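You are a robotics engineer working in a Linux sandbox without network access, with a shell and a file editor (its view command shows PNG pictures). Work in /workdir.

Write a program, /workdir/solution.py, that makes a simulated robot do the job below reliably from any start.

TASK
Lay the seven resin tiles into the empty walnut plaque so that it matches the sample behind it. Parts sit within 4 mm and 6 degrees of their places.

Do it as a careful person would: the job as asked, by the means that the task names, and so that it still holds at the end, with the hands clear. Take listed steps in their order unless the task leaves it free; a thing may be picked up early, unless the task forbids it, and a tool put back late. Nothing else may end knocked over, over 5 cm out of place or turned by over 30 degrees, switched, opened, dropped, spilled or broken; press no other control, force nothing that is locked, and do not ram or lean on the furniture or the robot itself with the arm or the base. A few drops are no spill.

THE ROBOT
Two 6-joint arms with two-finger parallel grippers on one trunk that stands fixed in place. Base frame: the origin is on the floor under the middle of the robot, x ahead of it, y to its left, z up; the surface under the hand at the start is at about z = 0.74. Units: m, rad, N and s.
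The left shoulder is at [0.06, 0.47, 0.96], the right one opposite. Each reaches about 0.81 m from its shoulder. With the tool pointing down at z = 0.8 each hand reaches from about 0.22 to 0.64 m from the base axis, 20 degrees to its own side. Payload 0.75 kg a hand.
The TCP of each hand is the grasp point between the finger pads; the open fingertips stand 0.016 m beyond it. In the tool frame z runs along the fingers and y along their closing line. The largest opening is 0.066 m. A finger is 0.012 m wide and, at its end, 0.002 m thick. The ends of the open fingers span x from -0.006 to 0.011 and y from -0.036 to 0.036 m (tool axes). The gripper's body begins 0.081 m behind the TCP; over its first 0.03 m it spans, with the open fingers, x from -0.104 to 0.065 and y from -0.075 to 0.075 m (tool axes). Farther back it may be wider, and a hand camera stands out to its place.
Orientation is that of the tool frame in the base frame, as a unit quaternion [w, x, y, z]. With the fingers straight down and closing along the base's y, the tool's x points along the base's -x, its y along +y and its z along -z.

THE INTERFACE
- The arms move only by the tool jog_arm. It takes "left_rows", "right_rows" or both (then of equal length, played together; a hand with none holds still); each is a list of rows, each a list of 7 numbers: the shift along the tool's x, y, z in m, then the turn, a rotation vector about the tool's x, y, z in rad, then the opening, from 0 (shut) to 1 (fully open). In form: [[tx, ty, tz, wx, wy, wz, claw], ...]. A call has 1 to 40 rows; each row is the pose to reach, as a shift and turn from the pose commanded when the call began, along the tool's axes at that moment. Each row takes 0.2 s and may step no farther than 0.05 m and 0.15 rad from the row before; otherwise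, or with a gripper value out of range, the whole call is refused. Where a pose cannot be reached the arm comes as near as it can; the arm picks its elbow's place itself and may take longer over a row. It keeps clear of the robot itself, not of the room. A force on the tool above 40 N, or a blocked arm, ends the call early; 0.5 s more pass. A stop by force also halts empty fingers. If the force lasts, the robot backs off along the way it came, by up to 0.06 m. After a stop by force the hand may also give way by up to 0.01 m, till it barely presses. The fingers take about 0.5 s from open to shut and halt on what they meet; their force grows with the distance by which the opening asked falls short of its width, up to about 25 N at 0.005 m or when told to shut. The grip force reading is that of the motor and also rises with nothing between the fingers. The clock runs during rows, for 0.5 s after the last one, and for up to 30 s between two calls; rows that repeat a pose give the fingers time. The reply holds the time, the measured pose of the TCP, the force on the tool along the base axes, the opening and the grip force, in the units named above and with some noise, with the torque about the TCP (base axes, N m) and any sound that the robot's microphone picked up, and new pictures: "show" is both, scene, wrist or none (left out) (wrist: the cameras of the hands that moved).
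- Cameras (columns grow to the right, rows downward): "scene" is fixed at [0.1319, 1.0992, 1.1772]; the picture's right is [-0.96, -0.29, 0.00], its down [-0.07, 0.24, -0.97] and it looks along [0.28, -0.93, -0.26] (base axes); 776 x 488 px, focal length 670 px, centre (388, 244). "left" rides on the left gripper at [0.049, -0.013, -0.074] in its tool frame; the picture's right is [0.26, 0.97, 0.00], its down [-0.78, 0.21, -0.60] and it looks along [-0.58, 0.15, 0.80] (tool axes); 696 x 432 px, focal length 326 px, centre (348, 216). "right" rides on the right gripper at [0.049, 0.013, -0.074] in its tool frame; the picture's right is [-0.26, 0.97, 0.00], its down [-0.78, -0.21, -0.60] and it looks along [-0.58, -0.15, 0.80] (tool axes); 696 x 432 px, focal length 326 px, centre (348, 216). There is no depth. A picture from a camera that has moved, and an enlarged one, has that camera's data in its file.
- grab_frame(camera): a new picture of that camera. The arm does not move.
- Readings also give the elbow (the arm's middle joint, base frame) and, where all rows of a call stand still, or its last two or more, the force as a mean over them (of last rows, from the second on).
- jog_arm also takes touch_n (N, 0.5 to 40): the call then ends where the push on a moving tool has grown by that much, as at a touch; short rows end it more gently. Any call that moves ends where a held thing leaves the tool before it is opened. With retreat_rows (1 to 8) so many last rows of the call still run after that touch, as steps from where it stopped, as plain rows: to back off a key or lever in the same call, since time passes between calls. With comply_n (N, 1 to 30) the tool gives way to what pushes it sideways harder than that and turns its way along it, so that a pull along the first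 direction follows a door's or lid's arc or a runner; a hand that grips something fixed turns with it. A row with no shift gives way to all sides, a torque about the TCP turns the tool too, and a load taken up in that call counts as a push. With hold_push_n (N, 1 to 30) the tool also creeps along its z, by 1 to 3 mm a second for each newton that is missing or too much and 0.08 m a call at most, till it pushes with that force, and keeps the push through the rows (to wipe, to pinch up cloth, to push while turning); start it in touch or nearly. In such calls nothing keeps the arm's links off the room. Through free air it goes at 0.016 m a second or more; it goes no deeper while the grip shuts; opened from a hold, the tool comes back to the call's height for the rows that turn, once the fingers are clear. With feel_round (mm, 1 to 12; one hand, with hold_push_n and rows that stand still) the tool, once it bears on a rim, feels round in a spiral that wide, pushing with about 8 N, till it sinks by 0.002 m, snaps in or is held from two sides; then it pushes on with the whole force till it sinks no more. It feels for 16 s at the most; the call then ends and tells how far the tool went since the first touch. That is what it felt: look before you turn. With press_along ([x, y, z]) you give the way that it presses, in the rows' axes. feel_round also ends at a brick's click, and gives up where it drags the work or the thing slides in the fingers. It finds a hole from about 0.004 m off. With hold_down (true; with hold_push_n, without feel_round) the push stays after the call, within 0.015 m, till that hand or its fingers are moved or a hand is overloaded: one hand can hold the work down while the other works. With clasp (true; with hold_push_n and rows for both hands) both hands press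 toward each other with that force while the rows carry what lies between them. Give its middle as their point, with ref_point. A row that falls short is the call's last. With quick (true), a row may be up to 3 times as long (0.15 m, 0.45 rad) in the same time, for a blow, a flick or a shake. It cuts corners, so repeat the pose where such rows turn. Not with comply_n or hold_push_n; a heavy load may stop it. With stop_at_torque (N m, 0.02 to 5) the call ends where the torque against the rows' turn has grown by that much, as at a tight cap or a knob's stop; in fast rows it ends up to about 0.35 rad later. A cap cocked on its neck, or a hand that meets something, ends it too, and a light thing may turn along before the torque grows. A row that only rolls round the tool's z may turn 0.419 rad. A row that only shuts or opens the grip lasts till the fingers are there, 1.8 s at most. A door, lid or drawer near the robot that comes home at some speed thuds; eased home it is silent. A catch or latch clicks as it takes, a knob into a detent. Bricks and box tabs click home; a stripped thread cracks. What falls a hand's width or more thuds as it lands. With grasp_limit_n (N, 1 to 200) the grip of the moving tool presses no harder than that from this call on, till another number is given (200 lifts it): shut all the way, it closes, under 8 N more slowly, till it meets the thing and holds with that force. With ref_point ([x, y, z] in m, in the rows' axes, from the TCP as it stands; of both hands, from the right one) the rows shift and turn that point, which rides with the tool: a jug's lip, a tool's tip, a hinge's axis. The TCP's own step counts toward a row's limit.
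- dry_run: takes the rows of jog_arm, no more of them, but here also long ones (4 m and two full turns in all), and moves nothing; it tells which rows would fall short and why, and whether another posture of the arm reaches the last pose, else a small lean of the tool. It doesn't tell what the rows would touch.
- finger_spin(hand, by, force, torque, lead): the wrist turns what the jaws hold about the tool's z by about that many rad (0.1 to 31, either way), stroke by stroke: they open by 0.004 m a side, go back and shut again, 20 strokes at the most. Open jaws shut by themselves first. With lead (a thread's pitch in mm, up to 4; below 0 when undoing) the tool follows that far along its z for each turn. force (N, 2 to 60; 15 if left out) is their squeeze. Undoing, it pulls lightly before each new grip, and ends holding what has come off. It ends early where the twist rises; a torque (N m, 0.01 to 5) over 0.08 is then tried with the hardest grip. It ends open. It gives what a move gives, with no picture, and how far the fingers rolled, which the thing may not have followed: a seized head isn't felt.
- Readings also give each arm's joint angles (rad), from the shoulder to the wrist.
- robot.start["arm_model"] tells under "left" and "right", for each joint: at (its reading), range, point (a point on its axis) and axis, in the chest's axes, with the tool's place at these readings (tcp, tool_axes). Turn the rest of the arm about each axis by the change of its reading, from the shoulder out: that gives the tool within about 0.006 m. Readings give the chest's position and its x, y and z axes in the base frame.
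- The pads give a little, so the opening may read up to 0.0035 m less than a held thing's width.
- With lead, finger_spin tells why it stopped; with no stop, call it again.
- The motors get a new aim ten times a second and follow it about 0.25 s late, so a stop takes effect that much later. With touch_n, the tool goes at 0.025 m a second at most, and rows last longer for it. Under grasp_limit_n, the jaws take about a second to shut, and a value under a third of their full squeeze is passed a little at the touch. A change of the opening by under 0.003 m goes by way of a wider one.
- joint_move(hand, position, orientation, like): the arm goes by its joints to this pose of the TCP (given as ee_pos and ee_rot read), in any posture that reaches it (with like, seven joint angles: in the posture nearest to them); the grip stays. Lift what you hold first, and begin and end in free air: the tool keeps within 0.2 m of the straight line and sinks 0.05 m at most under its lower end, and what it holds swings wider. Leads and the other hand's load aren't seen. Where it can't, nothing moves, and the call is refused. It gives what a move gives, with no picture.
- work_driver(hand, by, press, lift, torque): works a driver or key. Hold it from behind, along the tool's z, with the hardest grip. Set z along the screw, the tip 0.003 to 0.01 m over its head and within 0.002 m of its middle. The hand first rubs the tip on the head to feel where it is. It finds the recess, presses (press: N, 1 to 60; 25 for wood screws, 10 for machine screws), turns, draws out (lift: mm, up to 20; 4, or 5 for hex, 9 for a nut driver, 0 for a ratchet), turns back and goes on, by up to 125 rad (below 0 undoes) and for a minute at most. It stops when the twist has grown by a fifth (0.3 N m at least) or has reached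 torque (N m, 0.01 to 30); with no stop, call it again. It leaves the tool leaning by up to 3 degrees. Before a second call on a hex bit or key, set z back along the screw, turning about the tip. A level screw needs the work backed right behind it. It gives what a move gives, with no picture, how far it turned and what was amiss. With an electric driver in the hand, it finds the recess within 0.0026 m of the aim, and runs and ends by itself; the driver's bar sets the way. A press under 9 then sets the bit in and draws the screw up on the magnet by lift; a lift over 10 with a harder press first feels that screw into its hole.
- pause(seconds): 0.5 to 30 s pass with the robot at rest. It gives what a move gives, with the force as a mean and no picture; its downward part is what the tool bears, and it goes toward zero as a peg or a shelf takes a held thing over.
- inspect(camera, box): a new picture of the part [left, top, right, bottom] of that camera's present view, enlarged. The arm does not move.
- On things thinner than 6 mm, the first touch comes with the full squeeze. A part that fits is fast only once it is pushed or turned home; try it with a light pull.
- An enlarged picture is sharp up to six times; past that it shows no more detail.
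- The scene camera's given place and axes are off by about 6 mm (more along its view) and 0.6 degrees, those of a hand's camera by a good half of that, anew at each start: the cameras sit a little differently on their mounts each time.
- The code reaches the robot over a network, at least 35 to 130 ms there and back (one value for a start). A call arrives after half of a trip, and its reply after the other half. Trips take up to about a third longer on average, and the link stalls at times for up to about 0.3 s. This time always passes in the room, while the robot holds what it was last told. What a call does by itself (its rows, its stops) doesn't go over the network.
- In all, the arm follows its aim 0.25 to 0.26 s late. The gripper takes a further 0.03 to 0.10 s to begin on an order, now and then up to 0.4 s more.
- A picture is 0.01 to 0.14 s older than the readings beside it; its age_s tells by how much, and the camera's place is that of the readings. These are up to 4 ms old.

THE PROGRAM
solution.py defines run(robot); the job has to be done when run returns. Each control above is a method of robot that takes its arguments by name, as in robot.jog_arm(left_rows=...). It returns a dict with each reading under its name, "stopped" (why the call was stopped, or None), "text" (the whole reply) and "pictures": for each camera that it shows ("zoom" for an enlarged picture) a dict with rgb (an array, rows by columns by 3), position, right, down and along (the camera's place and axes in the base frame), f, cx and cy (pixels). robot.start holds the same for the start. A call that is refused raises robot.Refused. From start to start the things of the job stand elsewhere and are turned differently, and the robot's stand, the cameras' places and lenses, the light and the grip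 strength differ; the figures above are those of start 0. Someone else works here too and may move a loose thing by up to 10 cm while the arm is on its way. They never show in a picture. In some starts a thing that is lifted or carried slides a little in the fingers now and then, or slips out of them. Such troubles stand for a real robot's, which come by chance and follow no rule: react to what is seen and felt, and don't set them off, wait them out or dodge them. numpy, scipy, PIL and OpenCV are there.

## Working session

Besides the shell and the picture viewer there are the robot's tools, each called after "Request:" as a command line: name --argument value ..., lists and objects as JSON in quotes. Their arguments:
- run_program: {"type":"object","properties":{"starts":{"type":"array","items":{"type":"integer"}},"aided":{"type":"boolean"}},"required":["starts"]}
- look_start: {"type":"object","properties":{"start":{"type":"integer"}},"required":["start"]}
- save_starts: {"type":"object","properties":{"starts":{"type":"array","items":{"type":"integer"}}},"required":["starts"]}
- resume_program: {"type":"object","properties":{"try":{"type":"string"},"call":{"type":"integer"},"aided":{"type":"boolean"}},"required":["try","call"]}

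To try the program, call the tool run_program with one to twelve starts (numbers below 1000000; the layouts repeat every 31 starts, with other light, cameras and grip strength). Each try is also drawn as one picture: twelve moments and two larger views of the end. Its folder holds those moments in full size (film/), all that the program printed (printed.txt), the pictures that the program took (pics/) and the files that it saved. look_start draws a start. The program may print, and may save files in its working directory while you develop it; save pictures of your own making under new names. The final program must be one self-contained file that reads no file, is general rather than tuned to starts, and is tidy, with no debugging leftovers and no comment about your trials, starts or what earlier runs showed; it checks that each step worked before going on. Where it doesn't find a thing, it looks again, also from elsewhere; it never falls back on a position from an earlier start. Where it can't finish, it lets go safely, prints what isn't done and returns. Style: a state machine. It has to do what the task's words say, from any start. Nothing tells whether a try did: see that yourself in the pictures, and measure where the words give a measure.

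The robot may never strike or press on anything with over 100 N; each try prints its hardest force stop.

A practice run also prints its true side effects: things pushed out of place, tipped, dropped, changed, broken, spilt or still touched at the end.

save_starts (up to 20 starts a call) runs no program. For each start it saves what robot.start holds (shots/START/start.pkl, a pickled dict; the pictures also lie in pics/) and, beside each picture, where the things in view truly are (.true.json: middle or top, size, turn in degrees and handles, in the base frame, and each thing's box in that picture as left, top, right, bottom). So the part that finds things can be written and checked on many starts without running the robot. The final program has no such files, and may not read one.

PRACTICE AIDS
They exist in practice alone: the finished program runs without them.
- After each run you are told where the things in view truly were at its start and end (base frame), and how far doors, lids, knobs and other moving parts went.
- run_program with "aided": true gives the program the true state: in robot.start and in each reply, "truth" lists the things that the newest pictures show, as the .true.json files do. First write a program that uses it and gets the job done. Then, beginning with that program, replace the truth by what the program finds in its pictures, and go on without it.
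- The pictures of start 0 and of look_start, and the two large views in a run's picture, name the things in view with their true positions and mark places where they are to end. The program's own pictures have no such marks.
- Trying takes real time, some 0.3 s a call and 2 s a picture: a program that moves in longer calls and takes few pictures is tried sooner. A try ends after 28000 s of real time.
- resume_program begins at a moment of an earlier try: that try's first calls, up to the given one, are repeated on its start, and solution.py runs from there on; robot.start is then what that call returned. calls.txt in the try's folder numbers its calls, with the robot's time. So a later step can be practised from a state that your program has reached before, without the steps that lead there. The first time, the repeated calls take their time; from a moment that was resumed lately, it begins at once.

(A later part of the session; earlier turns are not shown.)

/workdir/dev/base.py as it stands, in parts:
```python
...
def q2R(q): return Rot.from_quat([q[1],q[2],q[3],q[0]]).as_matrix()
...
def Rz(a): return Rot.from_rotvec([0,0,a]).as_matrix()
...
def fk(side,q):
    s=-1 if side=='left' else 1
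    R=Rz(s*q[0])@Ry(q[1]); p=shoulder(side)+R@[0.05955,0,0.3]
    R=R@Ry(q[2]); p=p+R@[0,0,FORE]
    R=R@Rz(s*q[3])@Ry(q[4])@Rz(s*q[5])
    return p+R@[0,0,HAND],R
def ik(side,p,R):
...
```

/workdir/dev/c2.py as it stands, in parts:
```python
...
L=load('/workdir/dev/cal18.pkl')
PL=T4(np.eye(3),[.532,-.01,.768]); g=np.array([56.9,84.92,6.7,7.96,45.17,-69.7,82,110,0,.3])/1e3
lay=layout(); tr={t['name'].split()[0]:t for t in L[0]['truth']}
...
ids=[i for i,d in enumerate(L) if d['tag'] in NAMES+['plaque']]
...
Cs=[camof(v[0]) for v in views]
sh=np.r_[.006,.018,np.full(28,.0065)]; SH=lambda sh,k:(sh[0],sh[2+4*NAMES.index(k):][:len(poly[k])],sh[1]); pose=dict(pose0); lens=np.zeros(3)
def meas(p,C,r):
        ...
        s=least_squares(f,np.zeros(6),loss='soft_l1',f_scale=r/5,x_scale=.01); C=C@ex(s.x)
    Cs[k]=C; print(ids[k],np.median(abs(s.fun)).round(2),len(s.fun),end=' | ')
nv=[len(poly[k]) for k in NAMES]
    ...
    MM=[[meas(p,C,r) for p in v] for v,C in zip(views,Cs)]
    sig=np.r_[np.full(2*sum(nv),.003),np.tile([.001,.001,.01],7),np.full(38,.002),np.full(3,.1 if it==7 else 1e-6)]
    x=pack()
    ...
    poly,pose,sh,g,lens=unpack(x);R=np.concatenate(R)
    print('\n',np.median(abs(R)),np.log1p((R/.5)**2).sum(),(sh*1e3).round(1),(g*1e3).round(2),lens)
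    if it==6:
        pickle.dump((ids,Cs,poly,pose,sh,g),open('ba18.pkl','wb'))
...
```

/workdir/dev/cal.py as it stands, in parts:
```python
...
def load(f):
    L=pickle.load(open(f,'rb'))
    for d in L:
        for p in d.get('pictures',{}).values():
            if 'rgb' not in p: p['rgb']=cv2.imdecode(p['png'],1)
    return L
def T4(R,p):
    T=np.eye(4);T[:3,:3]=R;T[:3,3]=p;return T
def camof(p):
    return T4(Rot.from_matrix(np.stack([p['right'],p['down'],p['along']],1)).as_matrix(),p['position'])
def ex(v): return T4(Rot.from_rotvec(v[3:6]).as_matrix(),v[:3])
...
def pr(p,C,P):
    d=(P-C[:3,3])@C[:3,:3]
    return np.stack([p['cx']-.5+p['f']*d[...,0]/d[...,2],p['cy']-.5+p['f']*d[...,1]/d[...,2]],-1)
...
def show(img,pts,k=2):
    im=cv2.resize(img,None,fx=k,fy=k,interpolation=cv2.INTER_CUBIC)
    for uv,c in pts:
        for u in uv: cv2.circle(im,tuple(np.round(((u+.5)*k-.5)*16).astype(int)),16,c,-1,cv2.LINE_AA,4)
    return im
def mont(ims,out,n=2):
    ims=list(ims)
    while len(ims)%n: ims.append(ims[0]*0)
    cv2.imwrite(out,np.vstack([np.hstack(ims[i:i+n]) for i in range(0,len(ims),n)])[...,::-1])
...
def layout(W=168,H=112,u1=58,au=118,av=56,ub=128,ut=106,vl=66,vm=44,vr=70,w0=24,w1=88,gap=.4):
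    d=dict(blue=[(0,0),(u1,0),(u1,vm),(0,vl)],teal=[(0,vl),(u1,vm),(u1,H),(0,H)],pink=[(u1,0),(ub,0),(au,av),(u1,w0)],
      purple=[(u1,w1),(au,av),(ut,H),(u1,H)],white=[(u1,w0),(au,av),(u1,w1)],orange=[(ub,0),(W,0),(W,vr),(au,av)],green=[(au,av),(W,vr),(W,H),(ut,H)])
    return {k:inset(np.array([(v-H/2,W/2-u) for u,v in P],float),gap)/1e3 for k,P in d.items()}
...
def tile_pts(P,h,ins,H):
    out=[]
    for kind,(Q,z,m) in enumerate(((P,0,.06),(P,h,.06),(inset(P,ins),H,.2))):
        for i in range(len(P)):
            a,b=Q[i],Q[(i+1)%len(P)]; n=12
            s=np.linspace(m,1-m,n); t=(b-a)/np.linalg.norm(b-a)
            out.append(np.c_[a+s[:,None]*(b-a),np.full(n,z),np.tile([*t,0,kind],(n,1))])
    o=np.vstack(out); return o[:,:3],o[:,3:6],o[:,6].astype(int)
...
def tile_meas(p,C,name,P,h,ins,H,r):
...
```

```bash
cd /workdir; cat runs/007*/printed.txt | sed 's/[-0-9.]*e-1[0-9]/0/g; s/0000000*e/e/g' | cut -c1-260 | tail -n 66 | head -46; cp runs/007*/log.pkl dev/cal18b.pkl; cd dev; python3 - <<'E'
from cal import *
L=load('cal18b.pkl')
g=lambda *t:[list(d['pictures'].values())[-1]['rgb'][:432,:696] for d in L if d['tag'] in t]
mont(g('scz','grazez','seam'),'/tmp/a.png')
f=g('fing');z=g('fingz')
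mont(f[:3]+z[:3],'/tmp/b.png')
E
```

```text
l left t 38.4 cmd [0.45 0.08 0.92] err mm [ 1.8  1.2 -8.3] deg [ 0.35  0.36 -0.08] F [13.0, -12.8, 0.1] dq [-5. 15.  0.  0. -6. -7.] None
l left t 43.5 cmd [ 0.53 -0.    0.89] err mm [-1.9 -0.5  0.2] deg [ 0.41  0.28 -0.6 ] F [-9.9, 9.0, 0.9] dq [ 1.  3. -8.  0. 16. -8.] None
step left t 44.5 cmd [0.53 0.   0.84] err mm [ 1.  -3.1  7.7] deg [-0.35 -0.04 -0.12] F [0.3, -2.4, 4.5] dq [  1.   0. -23.   0.  19.   4.] None
wait left t 46.3 cmd [0.53 0.   0.84] err mm [ 0.9 -2.6  6.4] deg [-0.29  0.06 -0.13] F [-1.7, 0.9, 2.9] dq [  1.   1. -23.   1.  17.   4.] None
wait left t 47.9 cmd [0.53 0.   0.84] err mm [ 0.9 -2.3  5.9] deg [-0.29  0.06 -0.13] F [-1.8, 0.5, 2.8] dq [  1.   1. -21.   1.  17.   4.] None
wait left t 49.5 cmd [0.53 0.   0.84] err mm [ 1.1 -2.4  5.2] deg [-0.29  0.06 -0.13] F [-3.3, 1.4, 1.5] dq [  1.   3. -21.   1.  17.   4.] None
step left t 50.5 cmd [ 0.532 -0.     0.84 ] err mm [-0.6 -1.7  3.3] deg [-0.07  0.22 -0.08] F [-9.6, 6.0, 2.8] dq [ 1. -1. -8.  2. 10.  2.] None
step left t 51.3 cmd [0.534 0.    0.84 ] err mm [-2.4 -1.1  0.8] deg [ 0.11  0.54 -0.08] F [-13.5, 12.0, 2.4] dq [ 3. -3. -1.  2. 10.  3.] None
step left t 52.1 cmd [ 0.536 -0.     0.84 ] err mm [-2.1 -0.8  0.1] deg [0.08 0.55 0.01] F [-14.7, 11.7, 2.5] dq [ 1. -0. -2.  2. 10.  4.] None
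step left t 53.0 cmd [ 0.538 -0.     0.84 ] err mm [-1.9 -1.9  0.3] deg [ 0.11  0.54 -0.08] F [-14.6, 11.3, 0.9] dq [  4.   3. -10.   2.  13.   4.] None
step left t 53.8 cmd [0.54 0.   0.84] err mm [-2.7 -1.6 -0.1] deg [ 0.01  0.59 -0.11] F [-15.2, 12.3, 1.5] dq [ 3.  2. -3.  3. 10.  5.] None
step left t 54.6 cmd [ 0.538 -0.     0.84 ] err mm [-0.2 -1.7  0.2] deg [-0.    0.35 -0.05] F [0.2, -0.9, 2.3] dq [  1.   9. -19.   1.  15.   4.] None
step left t 55.5 cmd [ 0.536 -0.     0.84 ] err mm [ 1.8 -0.5 -2.5] deg [ 0.24  0.33 -0.  ] F [8.3, -6.6, 0.3] dq [ -2.  16. -23.  -3.  13.   4.] None
step left t 56.3 cmd [0.534 0.    0.84 ] err mm [ 2.5  1.2 -7. ] deg [0.49 0.61 0.12] F [10.8, -8.7, -1.4] dq [ -4.  22. -22.  -3.  11.   3.] None
step left t 57.1 cmd [ 0.532 -0.     0.84 ] err mm [  2.4   3.4 -12.9] deg [0.88 0.84 0.24] F [15.5, -13.0, -3.6] dq [ -7.  29. -17.  -3.  10.   2.] None
step left t 58.0 cmd [0.53 0.   0.84] err mm [  1.4   2.4 -14.7] deg [0.9  1.04 0.03] F [16.7, -13.7, -3.8] dq [ -4.  33. -19.  -4.  12.  -0.] None
step left t 58.8 cmd [0.528 0.    0.84 ] err mm [  1.5   2.2 -15.3] deg [ 1.03  0.97 -0.04] F [16.3, -13.7, -4.8] dq [ -4.  34. -23.  -4.  11.  -1.] None
step left t 59.6 cmd [0.526 0.    0.84 ] err mm [  1.6   2.  -14.6] deg [ 0.97  0.87 -0.02] F [16.6, -13.0, -4.2] dq [ -4.  33. -22.  -4.  13.  -2.] None
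step left t 60.4 cmd [ 0.524 -0.     0.84 ] err mm [  1.8   3.  -14.9] deg [1.07 0.82 0.01] F [16.1, -13.0, -4.8] dq [ -4.  33. -19.  -4.  10.  -3.] None
step left t 61.3 cmd [ 0.522 -0.     0.84 ] err mm [  1.6   2.8 -14.5] deg [ 1.1   0.8  -0.09] F [15.4, -11.9, -5.2] dq [ -5.  32. -19.  -4.  11.  -4.] None
step left t 62.1 cmd [ 0.52 -0.    0.84] err mm [  3.1   3.  -14.3] deg [ 1.1   0.8  -0.09] F [14.9, -11.4, -4.8] dq [ -6.  33. -24.  -4.  13.  -5.] None
step left t 63.0 cmd [ 0.522 -0.     0.84 ] err mm [  0.6   3.1 -14.4] deg [ 1.1   0.8  -0.09] F [8.2, -5.7, -5.1] dq [ -4.  28. -12.  -4.   7.  -4.] None
step left t 63.8 cmd [ 0.524 -0.     0.84 ] err mm [ -1.8   2.9 -13.4] deg [ 1.21  0.99 -0.12] F [-3.8, 3.7, -4.1] dq [-1. 20. -3. -4.  8. -1.] None
step left t 64.6 cmd [0.526 0.    0.84 ] err mm [-2.3  1.5 -9.4] deg [ 0.88  0.64 -0.14] F [-6.7, 7.1, -2.0] dq [ 1. 13. -2. -4.  8.  0.] None
step left t 65.5 cmd [0.528 0.    0.84 ] err mm [-2.4 -0.6 -4.5] deg [ 0.57  0.48 -0.36] F [-11.3, 9.6, 0.2] dq [ 4.  7. -3. -4.  6.  1.] None
step left t 66.3 cmd [0.53 0.   0.84] err mm [-2.3 -1.7  0. ] deg [ 0.39  0.17 -0.37] F [-13.7, 11.8, 2.1] dq [ 5.  1. -5. -4. 10.  2.] None
step left t 67.2 cmd [0.53  0.002 0.84 ] err mm [-0.9 -3.2  0.2] deg [ 0.18  0.08 -0.21] F [3.9, -4.0, 1.4] dq [  6.   7. -18.  -6.  11.   6.] None
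step left t 68.0 cmd [0.53  0.004 0.84 ] err mm [-0.7 -2.5 -3.2] deg [ 0.29  0.27 -0.25] F [7.4, -8.3, 0.1] dq [  4.  14. -17.  -5.  11.   4.] None
step left t 68.9 cmd [0.53  0.006 0.84 ] err mm [-1.5 -2.9 -5.9] deg [ 0.41  0.49 -0.23] F [10.0, -9.5, -1.9] dq [  6.  20. -21.  -5.  11.   7.] None
step left t 69.7 cmd [0.53  0.008 0.84 ] err mm [-1.9 -2.3 -9.6] deg [ 0.69  0.75 -0.19] F [11.5, -11.2, -2.5] dq [  5.  23. -21.  -4.  12.   7.] None
step left t 70.5 cmd [0.53 0.01 0.84] err mm [ -2.7  -2.3 -12.7] deg [ 0.8   0.94 -0.23] F [14.3, -12.6, -4.2] dq [  6.  28. -20.  -6.  12.   8.] None
step left t 71.4 cmd [0.53  0.008 0.84 ] err mm [ -2.6  -0.2 -12.6] deg [ 0.8   0.94 -0.23] F [6.5, -6.1, -4.1] dq [  2.  23. -10.  -1.   6.   2.] None
step left t 72.2 cmd [0.53  0.006 0.84 ] err mm [ -2.1   2.3 -11.7] deg [ 0.95  0.98 -0.22] F [-4.8, 5.1, -3.3] dq [-1. 18. -2. -2.  8. -2.] None
step left t 73.1 cmd [0.53  0.004 0.84 ] err mm [-0.5  3.2 -8.8] deg [ 0.88  0.64 -0.14] F [-7.4, 7.1, -2.2] dq [-4. 12.  0. -1.  5. -4.] None
step left t 73.9 cmd [0.53  0.002 0.84 ] err mm [ 0.5  3.7 -6. ] deg [0.68 0.37 0.01] F [-10.0, 10.4, 0.0] dq [-5.  7.  3. -1.  4. -6.] None
step left t 74.7 cmd [0.53 0.   0.84] err mm [ 1.   3.1 -1.7] deg [ 0.46  0.21 -0.04] F [-11.2, 11.5, 0.7] dq [-4.  1.  2. -2.  7. -5.] None
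step left t 75.6 cmd [ 0.53  -0.002  0.84 ] err mm [1.7 3.4 0.2] deg [ 0.41  0.11 -0.02] F [-14.0, 12.8, 2.6] dq [-5. -1. -1. -2.  7. -5.] None
step left t 76.4 cmd [ 0.53  -0.004  0.84 ] err mm [1.4 2.7 0.6] deg [ 0.24  0.04 -0.09] F [-14.0, 13.5, 1.3] dq [-4. -2. -2. -3.  8. -2.] None
step left t 77.2 cmd [ 0.53  -0.006  0.84 ] err mm [ 2.   3.8 -0.1] deg [0.32 0.03 0.09] F [-13.8, 12.2, 1.7] dq [-7. -0.  1.  1.  7. -5.] None
step left t 78.1 cmd [ 0.53  -0.008  0.84 ] err mm [2.2 3.4 0.2] deg [ 0.41  0.11 -0.02] F [-14.6, 13.2, 1.8] dq [-6.  1. -3. -1.  9. -7.] None
step left t 78.9 cmd [ 0.53 -0.01  0.84] err mm [1.6 3.7 0.4] deg [ 0.24  0.04 -0.09] F [-14.0, 13.3, 2.0] dq [-7. -4.  2. -0.  6. -7.] None
step left t 79.8 cmd [ 0.53  -0.008  0.84 ] err mm [1.8 1.2 0.6] deg [ 0.24  0.04 -0.09] F [0.9, -0.1, 1.6] dq [ -3.   5. -12.  -4.  11.   0.] None
step left t 80.6 cmd [ 0.53  -0.006  0.84 ] err mm [ 2.2 -1.4  0.8] deg [0.05 0.07 0.14] F [5.6, -6.1, 2.2] dq [  0.  11. -24.  -5.  12.   7.] None
step left t 81.4 cmd [ 0.53  -0.004  0.84 ] err mm [ 0.7 -2.4 -2. ] deg [ 0.22  0.22 -0.08] F [7.8, -7.9, 0.4] dq [  3.  16. -26.  -6.  15.   8.] None
step left t 82.3 cmd [ 0.53  -0.002  0.84 ] err mm [-1.3 -2.8 -7.1] deg [ 0.62  0.62 -0.23] F [11.2, -10.3, -1.0] dq [  5.  22. -24.  -7.  14.   7.] None
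step left t 83.1 cmd [0.53 0.   0.84] err mm [ -1.5  -1.7 -10.9] deg [ 0.84  0.79 -0.18] F [12.4, -12.8, -2.4] dq [  3.  28. -23.  -7.  14.   7.] None
```

View /tmp/a.png

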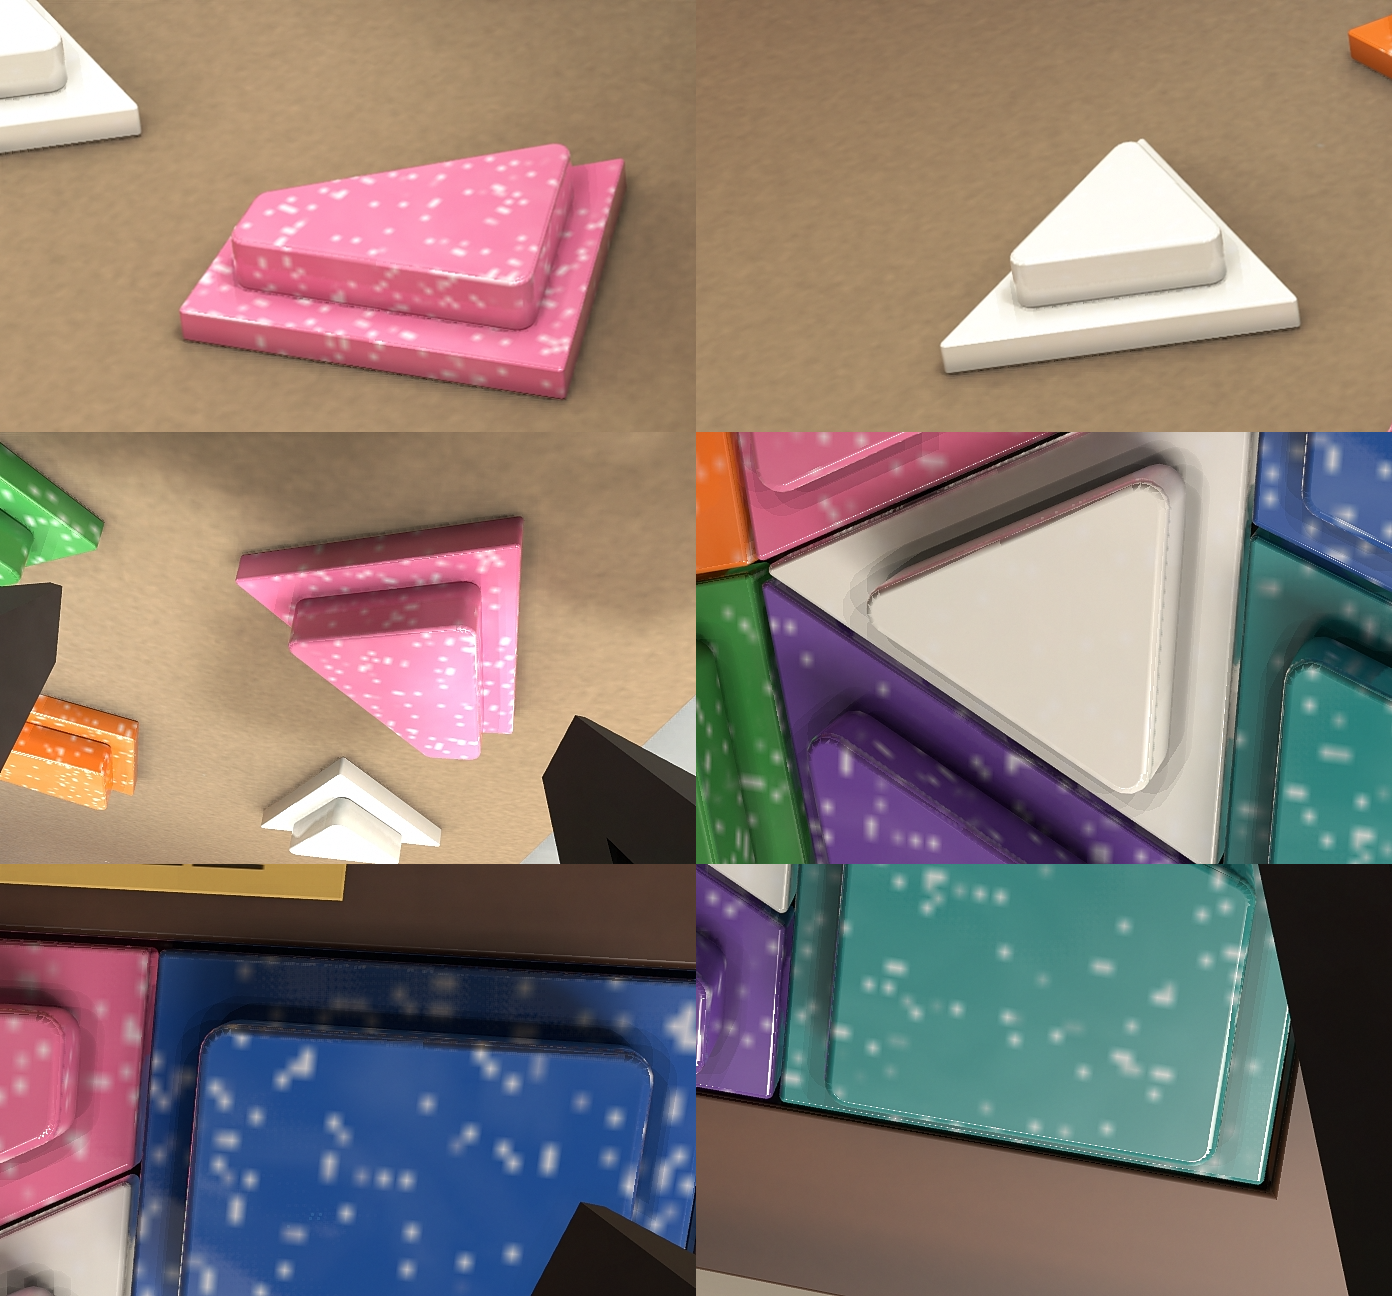

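View /tmp/b.png

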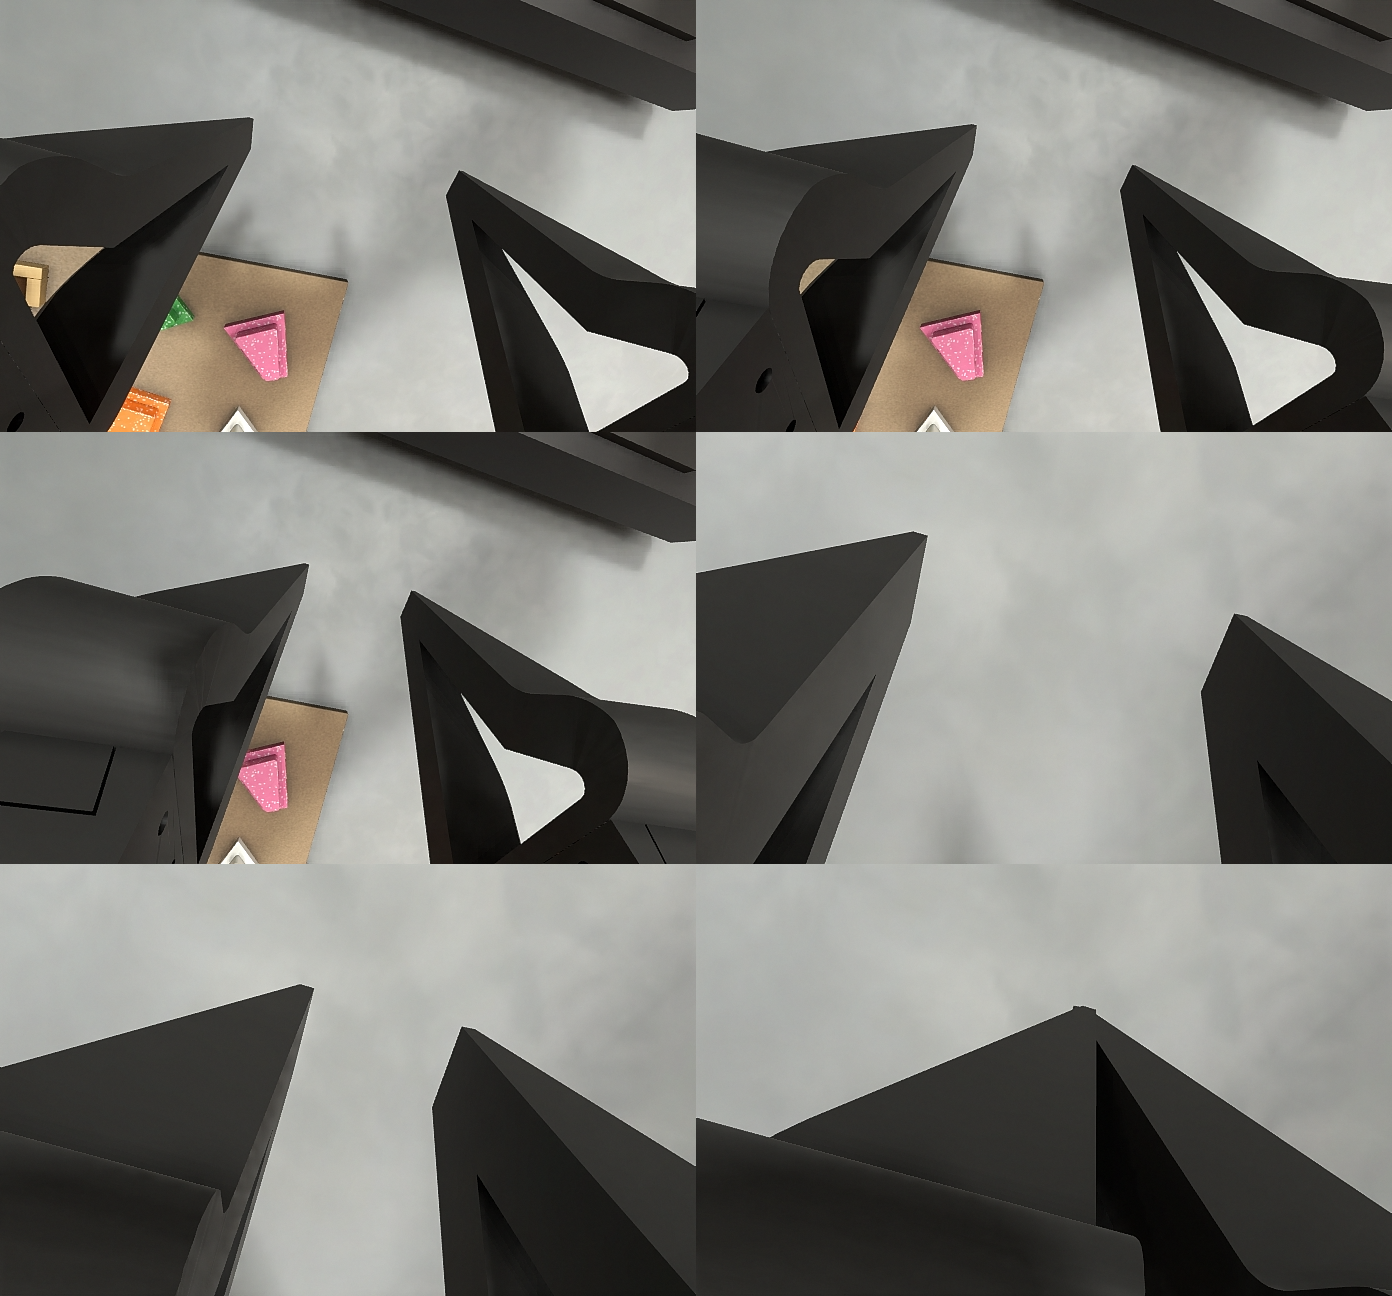

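```bash
cd /workdir/dev; python3 - <<'E'
s=open('c2.py').read()
s=s.replace("sh=np.r_[.006,.018,","sh=np.r_[.0068,.0177,").replace("82,110,0,.3])","82,110,0,1])").replace("45.17,-69.7","45.0,-69.45")
s=s.replace("np.full(2*sum(nv),.003),np.tile([.001,.001,.01],7),np.full(38,.002)","np.full(2*sum(nv),.003 if it>2 else 1e-6),np.tile([.001,.001,.01],7),np.full(38,.002 if it>3 else 1e-6)")
s=s.replace("    print('\\n',np.median","    if it in (2,6,7): print('\\n',np.median").replace("print(ids[k],np.median(abs(s.fun)).round(2),len(s.fun),end=' | ')","")
open('c2.py','w').write(s)
E
time python3 c2.py
cat > c3.py <<'E'
from cal import *
def jac(side,q):
    p,R=fk(side,q);J=[]
    for d in np.eye(6)*1e-6:
        p2,R2=fk(side,q+d);J.append(np.r_[p2-p,Rot.from_matrix(R2@R.T).as_rotvec()]/1e-6)
    return np.array(J).T
if __name__=='__main__':
  L=pickle.load(open('cal18b.pkl','rb'));X=[];Y=[];pq=None
  for d in L:
    if d['tag'] in('step','wait'):
        q=ik('left',np.array(d['left_ee_pos']),q2R(d['left_ee_rot'])); qm=np.delete(d['left_joint angles'],2)
        tau=jac('left',q).T@np.r_[d['left_ft_force'],d['left_torque']]
        if pq is None: pq=d['cq']
        if len(X)<36: print(((d['cq']-pq)*1e3).round(0),((q-pq)*1e3).round(1),((qm-q)*1e3).round(1),tau.round(2))
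        X.append(q-d['cq']);Y.append(tau)
  X=np.array(X);Y=np.array(Y)
  for j in range(6):
    c=np.polyfit(X[:,j],Y[:,j],1);print(j,c,np.std(np.polyval(c,X[:,j])-Y[:,j]),Y[:,j].min(),Y[:,j].max())
E
python3 -c "
import numpy as np; np.set_printoptions(linewidth=220,suppress=True)
exec(open('c3.py').read())"
```

```text
 0.4099392868048124 8749.262234643786 [ 6.8 17.7  6.5  6.5  6.5  6.5  6.5  6.5  6.5  6.5  6.5  6.5  6.5  6.5
  6.5  6.5  6.5  6.5  6.5  6.5  6.5  6.5  6.5  6.5  6.5  6.5  6.5  6.5
  6.5  6.5] [ 56.9   84.92   6.7    7.96  45.   -69.45  82.   110.    -0.     1.  ] [ 1.11624245e-09  2.25997850e-09 -4.19059601e-09]

 0.241597573675165 3934.3784000485666 [ 5.9 16.7  6.5  6.6  5.7  6.5  6.3  7.   6.6  8.2  6.3  7.3  6.7  6.5
  6.4  6.3  6.8  7.   6.5  6.6  6.3  6.5  5.8  6.5  7.1  6.5  6.4  6.2
  6.8  8.3] [ 56.92  84.92   6.65   7.92  44.9  -69.28  82.   110.    -2.52   1.38] [1.13122521e-11 3.35093146e-10 8.25338283e-12]
blue [[0.3, 1.0], [57.1, 1.1], [57.2, 43.9], [0.4, 65.5]] len [56.77 42.83 60.7  64.42] model [57.2  43.32 61.18 65.02] [ 0.1  0.2 -0.1]
teal [[0.9, 65.2], [56.8, 44.2], [57.1, 110.1], [0.8, 110.0]] len [59.76 65.96 56.26 44.79] model [61.18 67.02 57.2  45.32] [-0.1  0.5  0.1]
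pink [[58.9, 0.6], [127.6, 0.6], [117.9, 55.4], [58.8, 23.6]] len [68.68 55.61 67.09 22.99] model [69.12 55.86 67.21 23.36] [-0.1 -0.1  0.2]
purple [[57.8, 88.8], [115.6, 57.9], [104.3, 111.4], [57.8, 111.5]] len [65.48 54.64 46.51 22.79] model [66.9  56.09 47.28 23.36] [-0.3  0.4  0.2]
white [[58.7, 25.0], [116.8, 55.6], [58.8, 86.9]] len [65.64 65.87 61.9 ] model [66.58 66.58 62.67] [-0.  -0.1 -0.2]
orange [[128.0, 0.3], [167.1, 0.2], [167.2, 68.8], [118.0, 55.6]] len [39.07 68.6  50.91 56.23] model [39.27 69.07 51.03 56.19] [-0.2 -0.  -0.3]
green [[117.9, 57.7], [165.8, 70.8], [165.9, 110.9], [106.6, 111.3]] len [49.66 40.13 59.3  54.72] model [51.19 41.3  61.11 56.35] [-0.1  0.4 -0.1]

 0.2454613269120313 3821.635353327054 [ 5.9 16.8  6.5  6.8  5.7  6.5  6.4  7.1  6.8  8.4  6.4  7.2  6.8  6.6
  6.4  6.4  7.   6.9  6.5  6.7  6.4  6.5  5.7  6.7  7.2  6.5  6.4  6.3
  6.9  8.8] [ 56.93  84.93   6.66   7.93  44.92 -69.31  82.   110.    -2.32   1.35] [0.00163625 0.0049304  0.00074995]
[0. 0. 0. 0. 0. 0.] [  1.3  -0.8 -23.2  -0.8  19.2   5.8] [-0.2  0.8  0.3  1.1 -0.2 -2.1] [ 0.95 -3.05 -2.09  0.39 -0.55  0.06]
[0. 0. 0. 0. 0. 0.] [  0.6   0.3 -21.5   0.8  18.6   3.8] [ 0.5  0.7 -1.4  0.5 -1.7 -0.1] [ 0.33 -1.61 -0.56  0.18  0.13  0.08]
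[0. 0. 0. 0. 0. 0.] [  0.2   0.2 -19.4   1.8  16.9   2.3] [ 0.9  0.9 -1.5 -0.5  0.1  1.4] [ 0.6  -1.58 -0.59  0.18  0.12  0.03]
[0. 0. 0. 0. 0. 0.] [  0.1   2.1 -20.8   2.1  16.3   1.9] [ 1.   0.9 -0.1 -0.8  0.6  1.8] [ 0.85 -0.53  0.35  0.2   0.53  0.07]
[ -2.   6. -12.  -0.   7.  -1.] [ -0.7   6.2 -24.   -0.5  20.    4.1] [-0.2 -1.2  3.1  1.8 -3.  -2.4] [ 1.61 -0.66  1.66  0.22  1.54  0.04]
[ -5.  13. -25.  -0.  13.  -1.] [ -2.2  12.2 -29.2   0.4  25.6   3.9] [ 0.2 -2.2  3.3  0.9 -2.6 -2.3] [ 0.61  0.44  3.59 -0.06  2.65  0.07]
[ -7.  19. -38.  -1.  20.  -2.] [ -5.1  19.6 -41.2   0.7  30.3   3.8] [-0.8 -0.6  1.3  0.6 -0.3 -2.1] [1.27 0.45 3.69 0.02 2.78 0.06]
[-10.  26. -51.  -1.  27.  -2.] [ -6.4  30.4 -63.1  -1.5  41.8   4.8] [ 0.5 -1.4  2.2  2.8 -1.8 -3.1] [1.4  1.49 4.19 0.07 2.91 0.1 ]
[-12.  33. -65.  -2.  34.  -3.] [ -8.9  34.1 -68.7   2.6  44.1   0.5] [-0.   0.9  0.8 -1.4 -0.2  1.2] [1.16 1.27 4.27 0.03 3.06 0.13]
[-10.  26. -51.  -1.  27.  -2.] [ -8.4  33.4 -67.3  -0.7  39.7   2.2] [-0.5  1.6 -2.6  1.   2.3 -0.5] [ 0.3  -1.44 -0.9   0.28 -0.15  0.13]
[ -7.  19. -38.  -1.  20.  -2.] [ -8.8  34.9 -62.2  -3.9  35.5   2.3] [-0.1  0.1  1.3  0.2 -2.6 -0.6] [-0.75 -1.32 -2.63  0.15 -1.64  0.08]
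[ -5.  13. -25.  -0.  13.  -1.] [ -9.1  35.4 -49.9  -3.3  28.9   2.2] [ 0.2 -0.3  3.  -0.4 -4.9 -0.6] [-0.96 -0.68 -2.89  0.12 -2.08  0.1 ]
[ -2.   6. -12.  -0.   7.  -1.] [ -8.5  34.7 -30.8  -4.8  17.6   2.4] [-0.4  0.3  0.9  1.1 -0.7 -0.7] [-1.06 -0.14 -3.8   0.08 -2.93  0.04]
[0. 0. 0. 0. 0. 0.] [ -4.9  32.9 -21.8  -0.6  13.6  -0.7] [ 1.   0.1  2.9 -3.1 -1.7  0.4] [-1.34 -0.24 -4.15  0.08 -3.17  0.05]
[ 2. -6. 12.  0. -6.  1.] [ -1.9  28.6 -11.7  -3.5   7.8   0.9] [-0.  -0.6  0.8 -0.2 -2.8 -1.2] [-1.1   0.42 -3.74  0.04 -3.01 -0.02]
[  5. -12.  24.   0. -13.   2.] [ 0.9 21.   1.5 -3.7 -0.2  2.1] [ 0.2  0.   0.6  0.   0.2 -2.4] [-1.56  0.08 -3.93 -0.09 -3.04 -0.08]
[  7. -19.  36.   0. -19.   2.] [ 2.4 13.1 17.7 -5.  -8.5  2.4] [ 0.7  0.9 -0.6  1.3 -0.5 -2.7] [-1.36  0.54 -3.62 -0.06 -2.88 -0.05]
[ 10. -25.  48.   1. -25.   3.] [  5.1   6.6  29.1  -5.  -13.4   2.2] [-0.1  0.4  0.   1.3 -0.7 -2.5] [-1.54  0.94 -3.18 -0.17 -2.67 -0.1 ]
[ 12. -30.  60.   1. -31.   4.] [  5.5   4.2  33.   -4.7 -15.    2. ] [ 0.6 -1.2  2.1  1.  -3.  -2.3] [-1.54  0.8  -3.13 -0.2  -2.58 -0.12]
[ 10. -25.  48.   1. -25.   3.] [  6.    2.6  36.6  -4.4 -17.    1.8] [ 0.1  0.4 -0.5  0.7 -1.1 -2.1] [-1.12  1.89 -0.89 -0.27 -1.34 -0.11]
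[  7. -19.  36.   0. -19.   2.] [ 6.4  2.4 32.1 -6.2 -8.7  4.9] [-0.3 -1.4  1.   2.5 -2.3 -3.2] [ 0.09  3.25  2.88 -0.27  1.14 -0.07]
[  5. -12.  24.   0. -13.   2.] [ 6.3  0.3 25.2 -5.9 -8.1  4.6] [-0.2  0.7 -3.1  2.2  3.1 -2.9] [-0.13  2.49  3.32 -0.33  1.72 -0.06]
[ 2. -6. 12.  0. -6.  1.] [ 5.4  2.3  6.1 -3.2  4.4  1.6] [ 0.7 -1.3  3.  -0.5 -4.4  0.1] [ 0.86  1.61  3.75 -0.13  2.39 -0.04]
[0. 0. 0. 0. 0. 0.] [ 4.7  2.  -7.  -6.9 11.4  4.4] [ 0.4 -1.   2.1  3.2 -1.4 -2.7] [ 0.89  0.65  3.77 -0.08  2.7   0.01]
[-3. -6. 11.  4. -4. -6.] [ 2.4  2.4 -6.8 -3.3  7.4  2.1] [ 0.7 -1.4 -0.1  1.6 -0.4 -2.4] [-0.03 -1.5  -1.9   0.16 -0.98  0.06]
[ -5. -11.  22.   8.  -9. -13.] [-1.8  2.6  3.6  4.   2.2 -8.4] [ 0.9  0.5  1.5 -0.7 -0.3 -0.9] [ 0.41 -1.28 -2.8   0.33 -1.66  0.07]
[ -8. -17.  33.  13. -13. -19.] [ -3.2   1.9  12.9   7.6  -1.5 -12.3] [ 1.3  1.1 -0.8 -0.3 -0.5  0. ] [-0.26 -0.3  -2.76  0.15 -1.95  0.06]
[-11. -22.  43.  17. -17. -26.] [ -6.    2.4  22.4   9.8  -4.3 -16.8] [ 0.1 -1.4 -0.3  2.5 -0.7 -2.5] [-0.14 -0.29 -3.23  0.24 -2.29  0.07]
[-14. -27.  54.  21. -21. -32.] [ -8.1   1.4  34.2  15.6 -10.1 -24.5] [ 0.2 -0.4 -1.1 -0.3  1.1  0.2] [-0.72  0.38 -3.45  0.09 -2.67  0.02]
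[-11. -22.  43.  17. -17. -26.] [ -8.3   1.3  34.   15.7  -9.8 -24.7] [-0.6 -0.3 -0.9 -0.4 -1.2  0.4] [-0.17  1.43 -0.94  0.05 -1.17  0.02]
[ -8. -17.  33.  13. -13. -19.] [ -9.1   1.1  30.1  11.7  -3.8 -21.7] [ 0.2 -0.1  1.  -1.4 -1.2  0.4] [-0.17  2.94  3.03 -0.29  1.33 -0.03]
[ -5. -11.  22.   8.  -9. -13.] [ -8.4   1.5  20.7   4.5  -1.  -15.2] [-0.5 -0.5  1.4  2.8 -3.  -2.1] [ 0.12  2.64  3.49 -0.27  1.81 -0.05]
[-3. -6. 11.  4. -4. -6.] [-6.9  1.  13.7 -0.1 -0.6 -8.3] [-1.  -0.   0.4  3.3  0.5 -4. ] [-0.22  1.66  3.69 -0.36  2.22 -0.07]
[0. 0. 0. 0. 0. 0.] [-4.4  1.1  0.2 -3.1  7.5 -2.6] [ 0.5 -0.1  1.9  1.3 -0.5 -2.7] [-0.12  1.32  3.77 -0.31  2.42 -0.08]
[  3.   6. -11.  -4.   5.   6.] [ -2.8   4.4 -12.1  -7.6  13.9   3.6] [ 0.9  0.7  0.2  1.9 -1.9 -1.9] [ 0.57  0.35  3.72 -0.19  2.73 -0.09]
[  5.  12. -23.  -8.   9.  13.] [  0.5   9.3 -21.9  -8.2  15.4   7. ] [ 0.6  0.7 -3.  -2.5  1.6  3.7] [ 0.27  1.28  4.34 -0.28  2.93 -0.07]
0 [71.73673805 -0.03307288] 0.6716438724963285 -1.5600069246662138 1.6099236790051834
1 [41.67172679 -0.3561516 ] 1.3977488318930615 -3.049002564107493 3.384837647316712
2 [280.34163398   3.50093505] 1.429597219858124 -4.149464061774408 4.339261277490735
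3 [-6.83603434  0.00170764] 0.1921263922979185 -0.35912507176874764 0.38678501233571105
4 [-162.10495187    1.58317291] 1.8419370092541483 -3.1692863960060325 3.0637468218070967
5 [ 9.6199764  -0.01868652] 0.05092072699747085 -0.11646627979368945 0.13091403061737458
real	0m42.491s
user	0m58.252s
sys	0m0.392s
```

```bash
cd /workdir/dev; cat > c4.py <<'E'
from cal import *
np.set_printoptions(linewidth=220,suppress=True)
L=load('/workdir/dev/cal18.pkl')
ids,Cs,poly,pose,sh,g=pickle.load(open('ba18.pkl','rb'))
TT=lambda v:T4(Rz(v[2]),[v[0],v[1],.749])
def mk(x):
    lay=layout(gap=x[3]*1e3); return {k:P-(P.max(0)+P.min(0))/2 for k,P in lay.items()}
V=[(L[i]['tag'],L[i+1]['pictures']['zoom'],np.linalg.inv(TT(pose[L[i]['tag']]))@C) for i,C in zip(ids,Cs) if L[i]['tag']!='plaque']
x=np.array([.0068,.0065,.0177,.0004])
for r in (8,5,3,3):
    po=mk(x); M=[tile_meas(p,C,k,po[k],*x[:3],r) for k,p,C in V]
    def f(y):
        po=mk(y);X={k:tile_pts(po[k],*y[:3])[0] for k in po}
        return np.concatenate([((pr(p,C@ex(y[4+6*j:10+6*j]),X[k][i])-m)*n).sum(1) for j,((k,p,C),(i,m,n)) in enumerate(zip(V,M))])
    s=least_squares(f,np.r_[x,np.zeros(6*len(V))],loss='cauchy',f_scale=r/6,x_scale=.01,max_nfev=15)
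    x=s.x[:4];V=[(k,p,C@ex(s.x[4+6*j:10+6*j])) for j,(k,p,C) in enumerate(V)];print(x*1e3,np.median(abs(s.fun)))
po=mk(x);ims=[]
for (k,p,C),(i,m,n) in zip(V,M):
    X=tile_pts(po[k],*x[:3])[0];e=((pr(p,C,X[i])-m)*n).sum(1);nv=len(po[k])
    A=TT(pose[k])@C;B=camof(p)
    print(k,((A-B)[:3,3]*1e3).round(1),np.degrees(Rot.from_matrix(A[:3,:3]@B[:3,:3].T).as_rotvec()).round(2),{f'{j//nv}.{j%nv}':float(np.median(e[i//12==j]).round(1)) for j in set(i//12)})
    ims.append(show(p['rgb'],[(pr(p,C,X),(0,255,255)),(m,(255,0,0))],2)[100:800,340:1040])
mont([ims[i] for i in (0,1,12,13)],'/tmp/a.png')
E
python3 c4.py
```

```text
[ 6.39937539  6.25170133 16.56862138  0.85672716] 0.30984282361014737
[ 5.83791871  7.30804309 17.30029431  0.88373968] 0.16655336284792133
[ 5.7755213   7.93130828 18.13664306  0.59010793] 0.11670576759906906
[ 5.97077836  7.92279002 18.23387504  0.6071541 ] 0.07851597451558093
green [-7.8 -9.2 10.5] [ 1.98 -0.57  1.62] {'0.0': 0.0, '0.3': -0.1, '1.1': -0.2, '1.2': -0.4, '2.2': 0.2}
pink [-3.9 -2.6  0.6] [ 0.36 -1.63  0.87] {'0.0': -0.0, '0.1': 0.0, '1.2': 0.1, '1.3': -0.4, '2.2': -0.0, '2.3': 0.2}
white [-3.7 -6.5  3.8] [ 1.27 -1.01  1.49] {'0.0': -0.0, '0.2': 0.0, '1.1': 0.0, '2.1': -0.0}
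orange [-1.1 -7.6  3.5] [ 1.44 -0.64  1.52] {'0.0': 0.0, '0.3': -0.0, '1.1': 0.1, '1.2': 0.0, '2.1': 0.0}
green [-18.3  -8.9   2.5] [ 1.51 -6.24 -0.12] {'0.0': 0.0, '0.1': -0.1, '1.2': -2.3, '1.3': -0.0, '2.2': 0.1}
pink [ 9.4 -0.9 10.9] [-0.92  0.87  1.99] {'0.1': -0.3, '0.2': 0.0, '1.0': -0.1, '1.3': -2.0, '2.0': 0.3}
white [  8.6  12.8 -18. ] [ 1.56 -0.5   2.02] {'1.1': -0.0, '1.2': -0.0}
orange [ 1.3 -5.6 -0.2] [ 1.48 -1.78  2.14] {'0.0': 0.0, '1.1': -0.2, '1.2': -0.4, '1.3': -0.2, '2.2': 0.4}
green [-2.9  0.   2.2] [ 0.41 -0.5   0.86] {'1.0': -0.0, '1.1': 0.0, '1.2': 0.0, '1.3': 0.0}
pink [-4.6 -0.9  1.9] [ 1.01 -0.78  0.91] {'0.2': 0.0, '1.0': 0.1, '1.1': 0.0, '1.3': -0.0}
white [ 0.3 -0.6  1.2] [0.9  0.57 1.24] {'0.1': 0.0, '1.0': 0.0, '1.2': -0.0}
orange [-2.5  1.7  1.4] [-0.18 -0.42  1.19] {'1.0': -0.0, '1.1': 0.0, '1.2': -0.1, '1.3': -0.0}
teal [-10.8  -6.1  12.1] [1.06 1.76 0.15] {'0.1': -0.0, '1.0': 0.0, '1.2': -0.0, '1.3': -0.9}
purple [-21.4  -2.3  21.3] [ 0.61  0.99 -0.58] {'0.0': 0.0, '0.3': -1.9, '1.1': 0.1, '1.2': 0.7, '2.1': 0.0, '2.2': 0.0}
blue [-5.5 -1.  11.4] [0.26 2.03 0.27] {'0.0': -0.1, '0.3': 0.1, '1.1': 0.1, '1.2': 0.8, '2.2': -0.3}
teal [1.8 1.5 9.8] [1.2  1.77 0.55] {'0.0': 0.0, '1.1': 0.0, '1.2': 0.2, '1.3': -0.0, '2.2': -0.0}
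purple [18.   1.2 20.1] [ 3.24  6.62 -0.28] {'0.2': 0.1, '0.3': -0.0, '1.0': 0.1, '1.1': -0.0}
blue [ 1.7  1.8 10.3] [1.59 1.93 1.37] {'0.3': -0.0, '1.0': 0.1, '1.1': 0.2, '1.2': 0.0, '2.1': -0.0}
teal [ 7.  -4.6  9.8] [0.52 0.63 0.08] {'0.3': 0.1, '1.0': -0.2, '1.1': 0.0, '1.2': -0.2}
purple [ 4.2 -7.2 10.9] [ 2.13 -0.44  0.06] {'0.1': 0.0, '1.0': -0.2, '1.2': 0.0, '1.3': 0.0}
blue [ 8.1 -0.6 10.3] [-0.12  1.01  0.54] {'0.2': 0.0, '1.0': -0.0, '1.1': -0.2, '1.3': 0.0}
```

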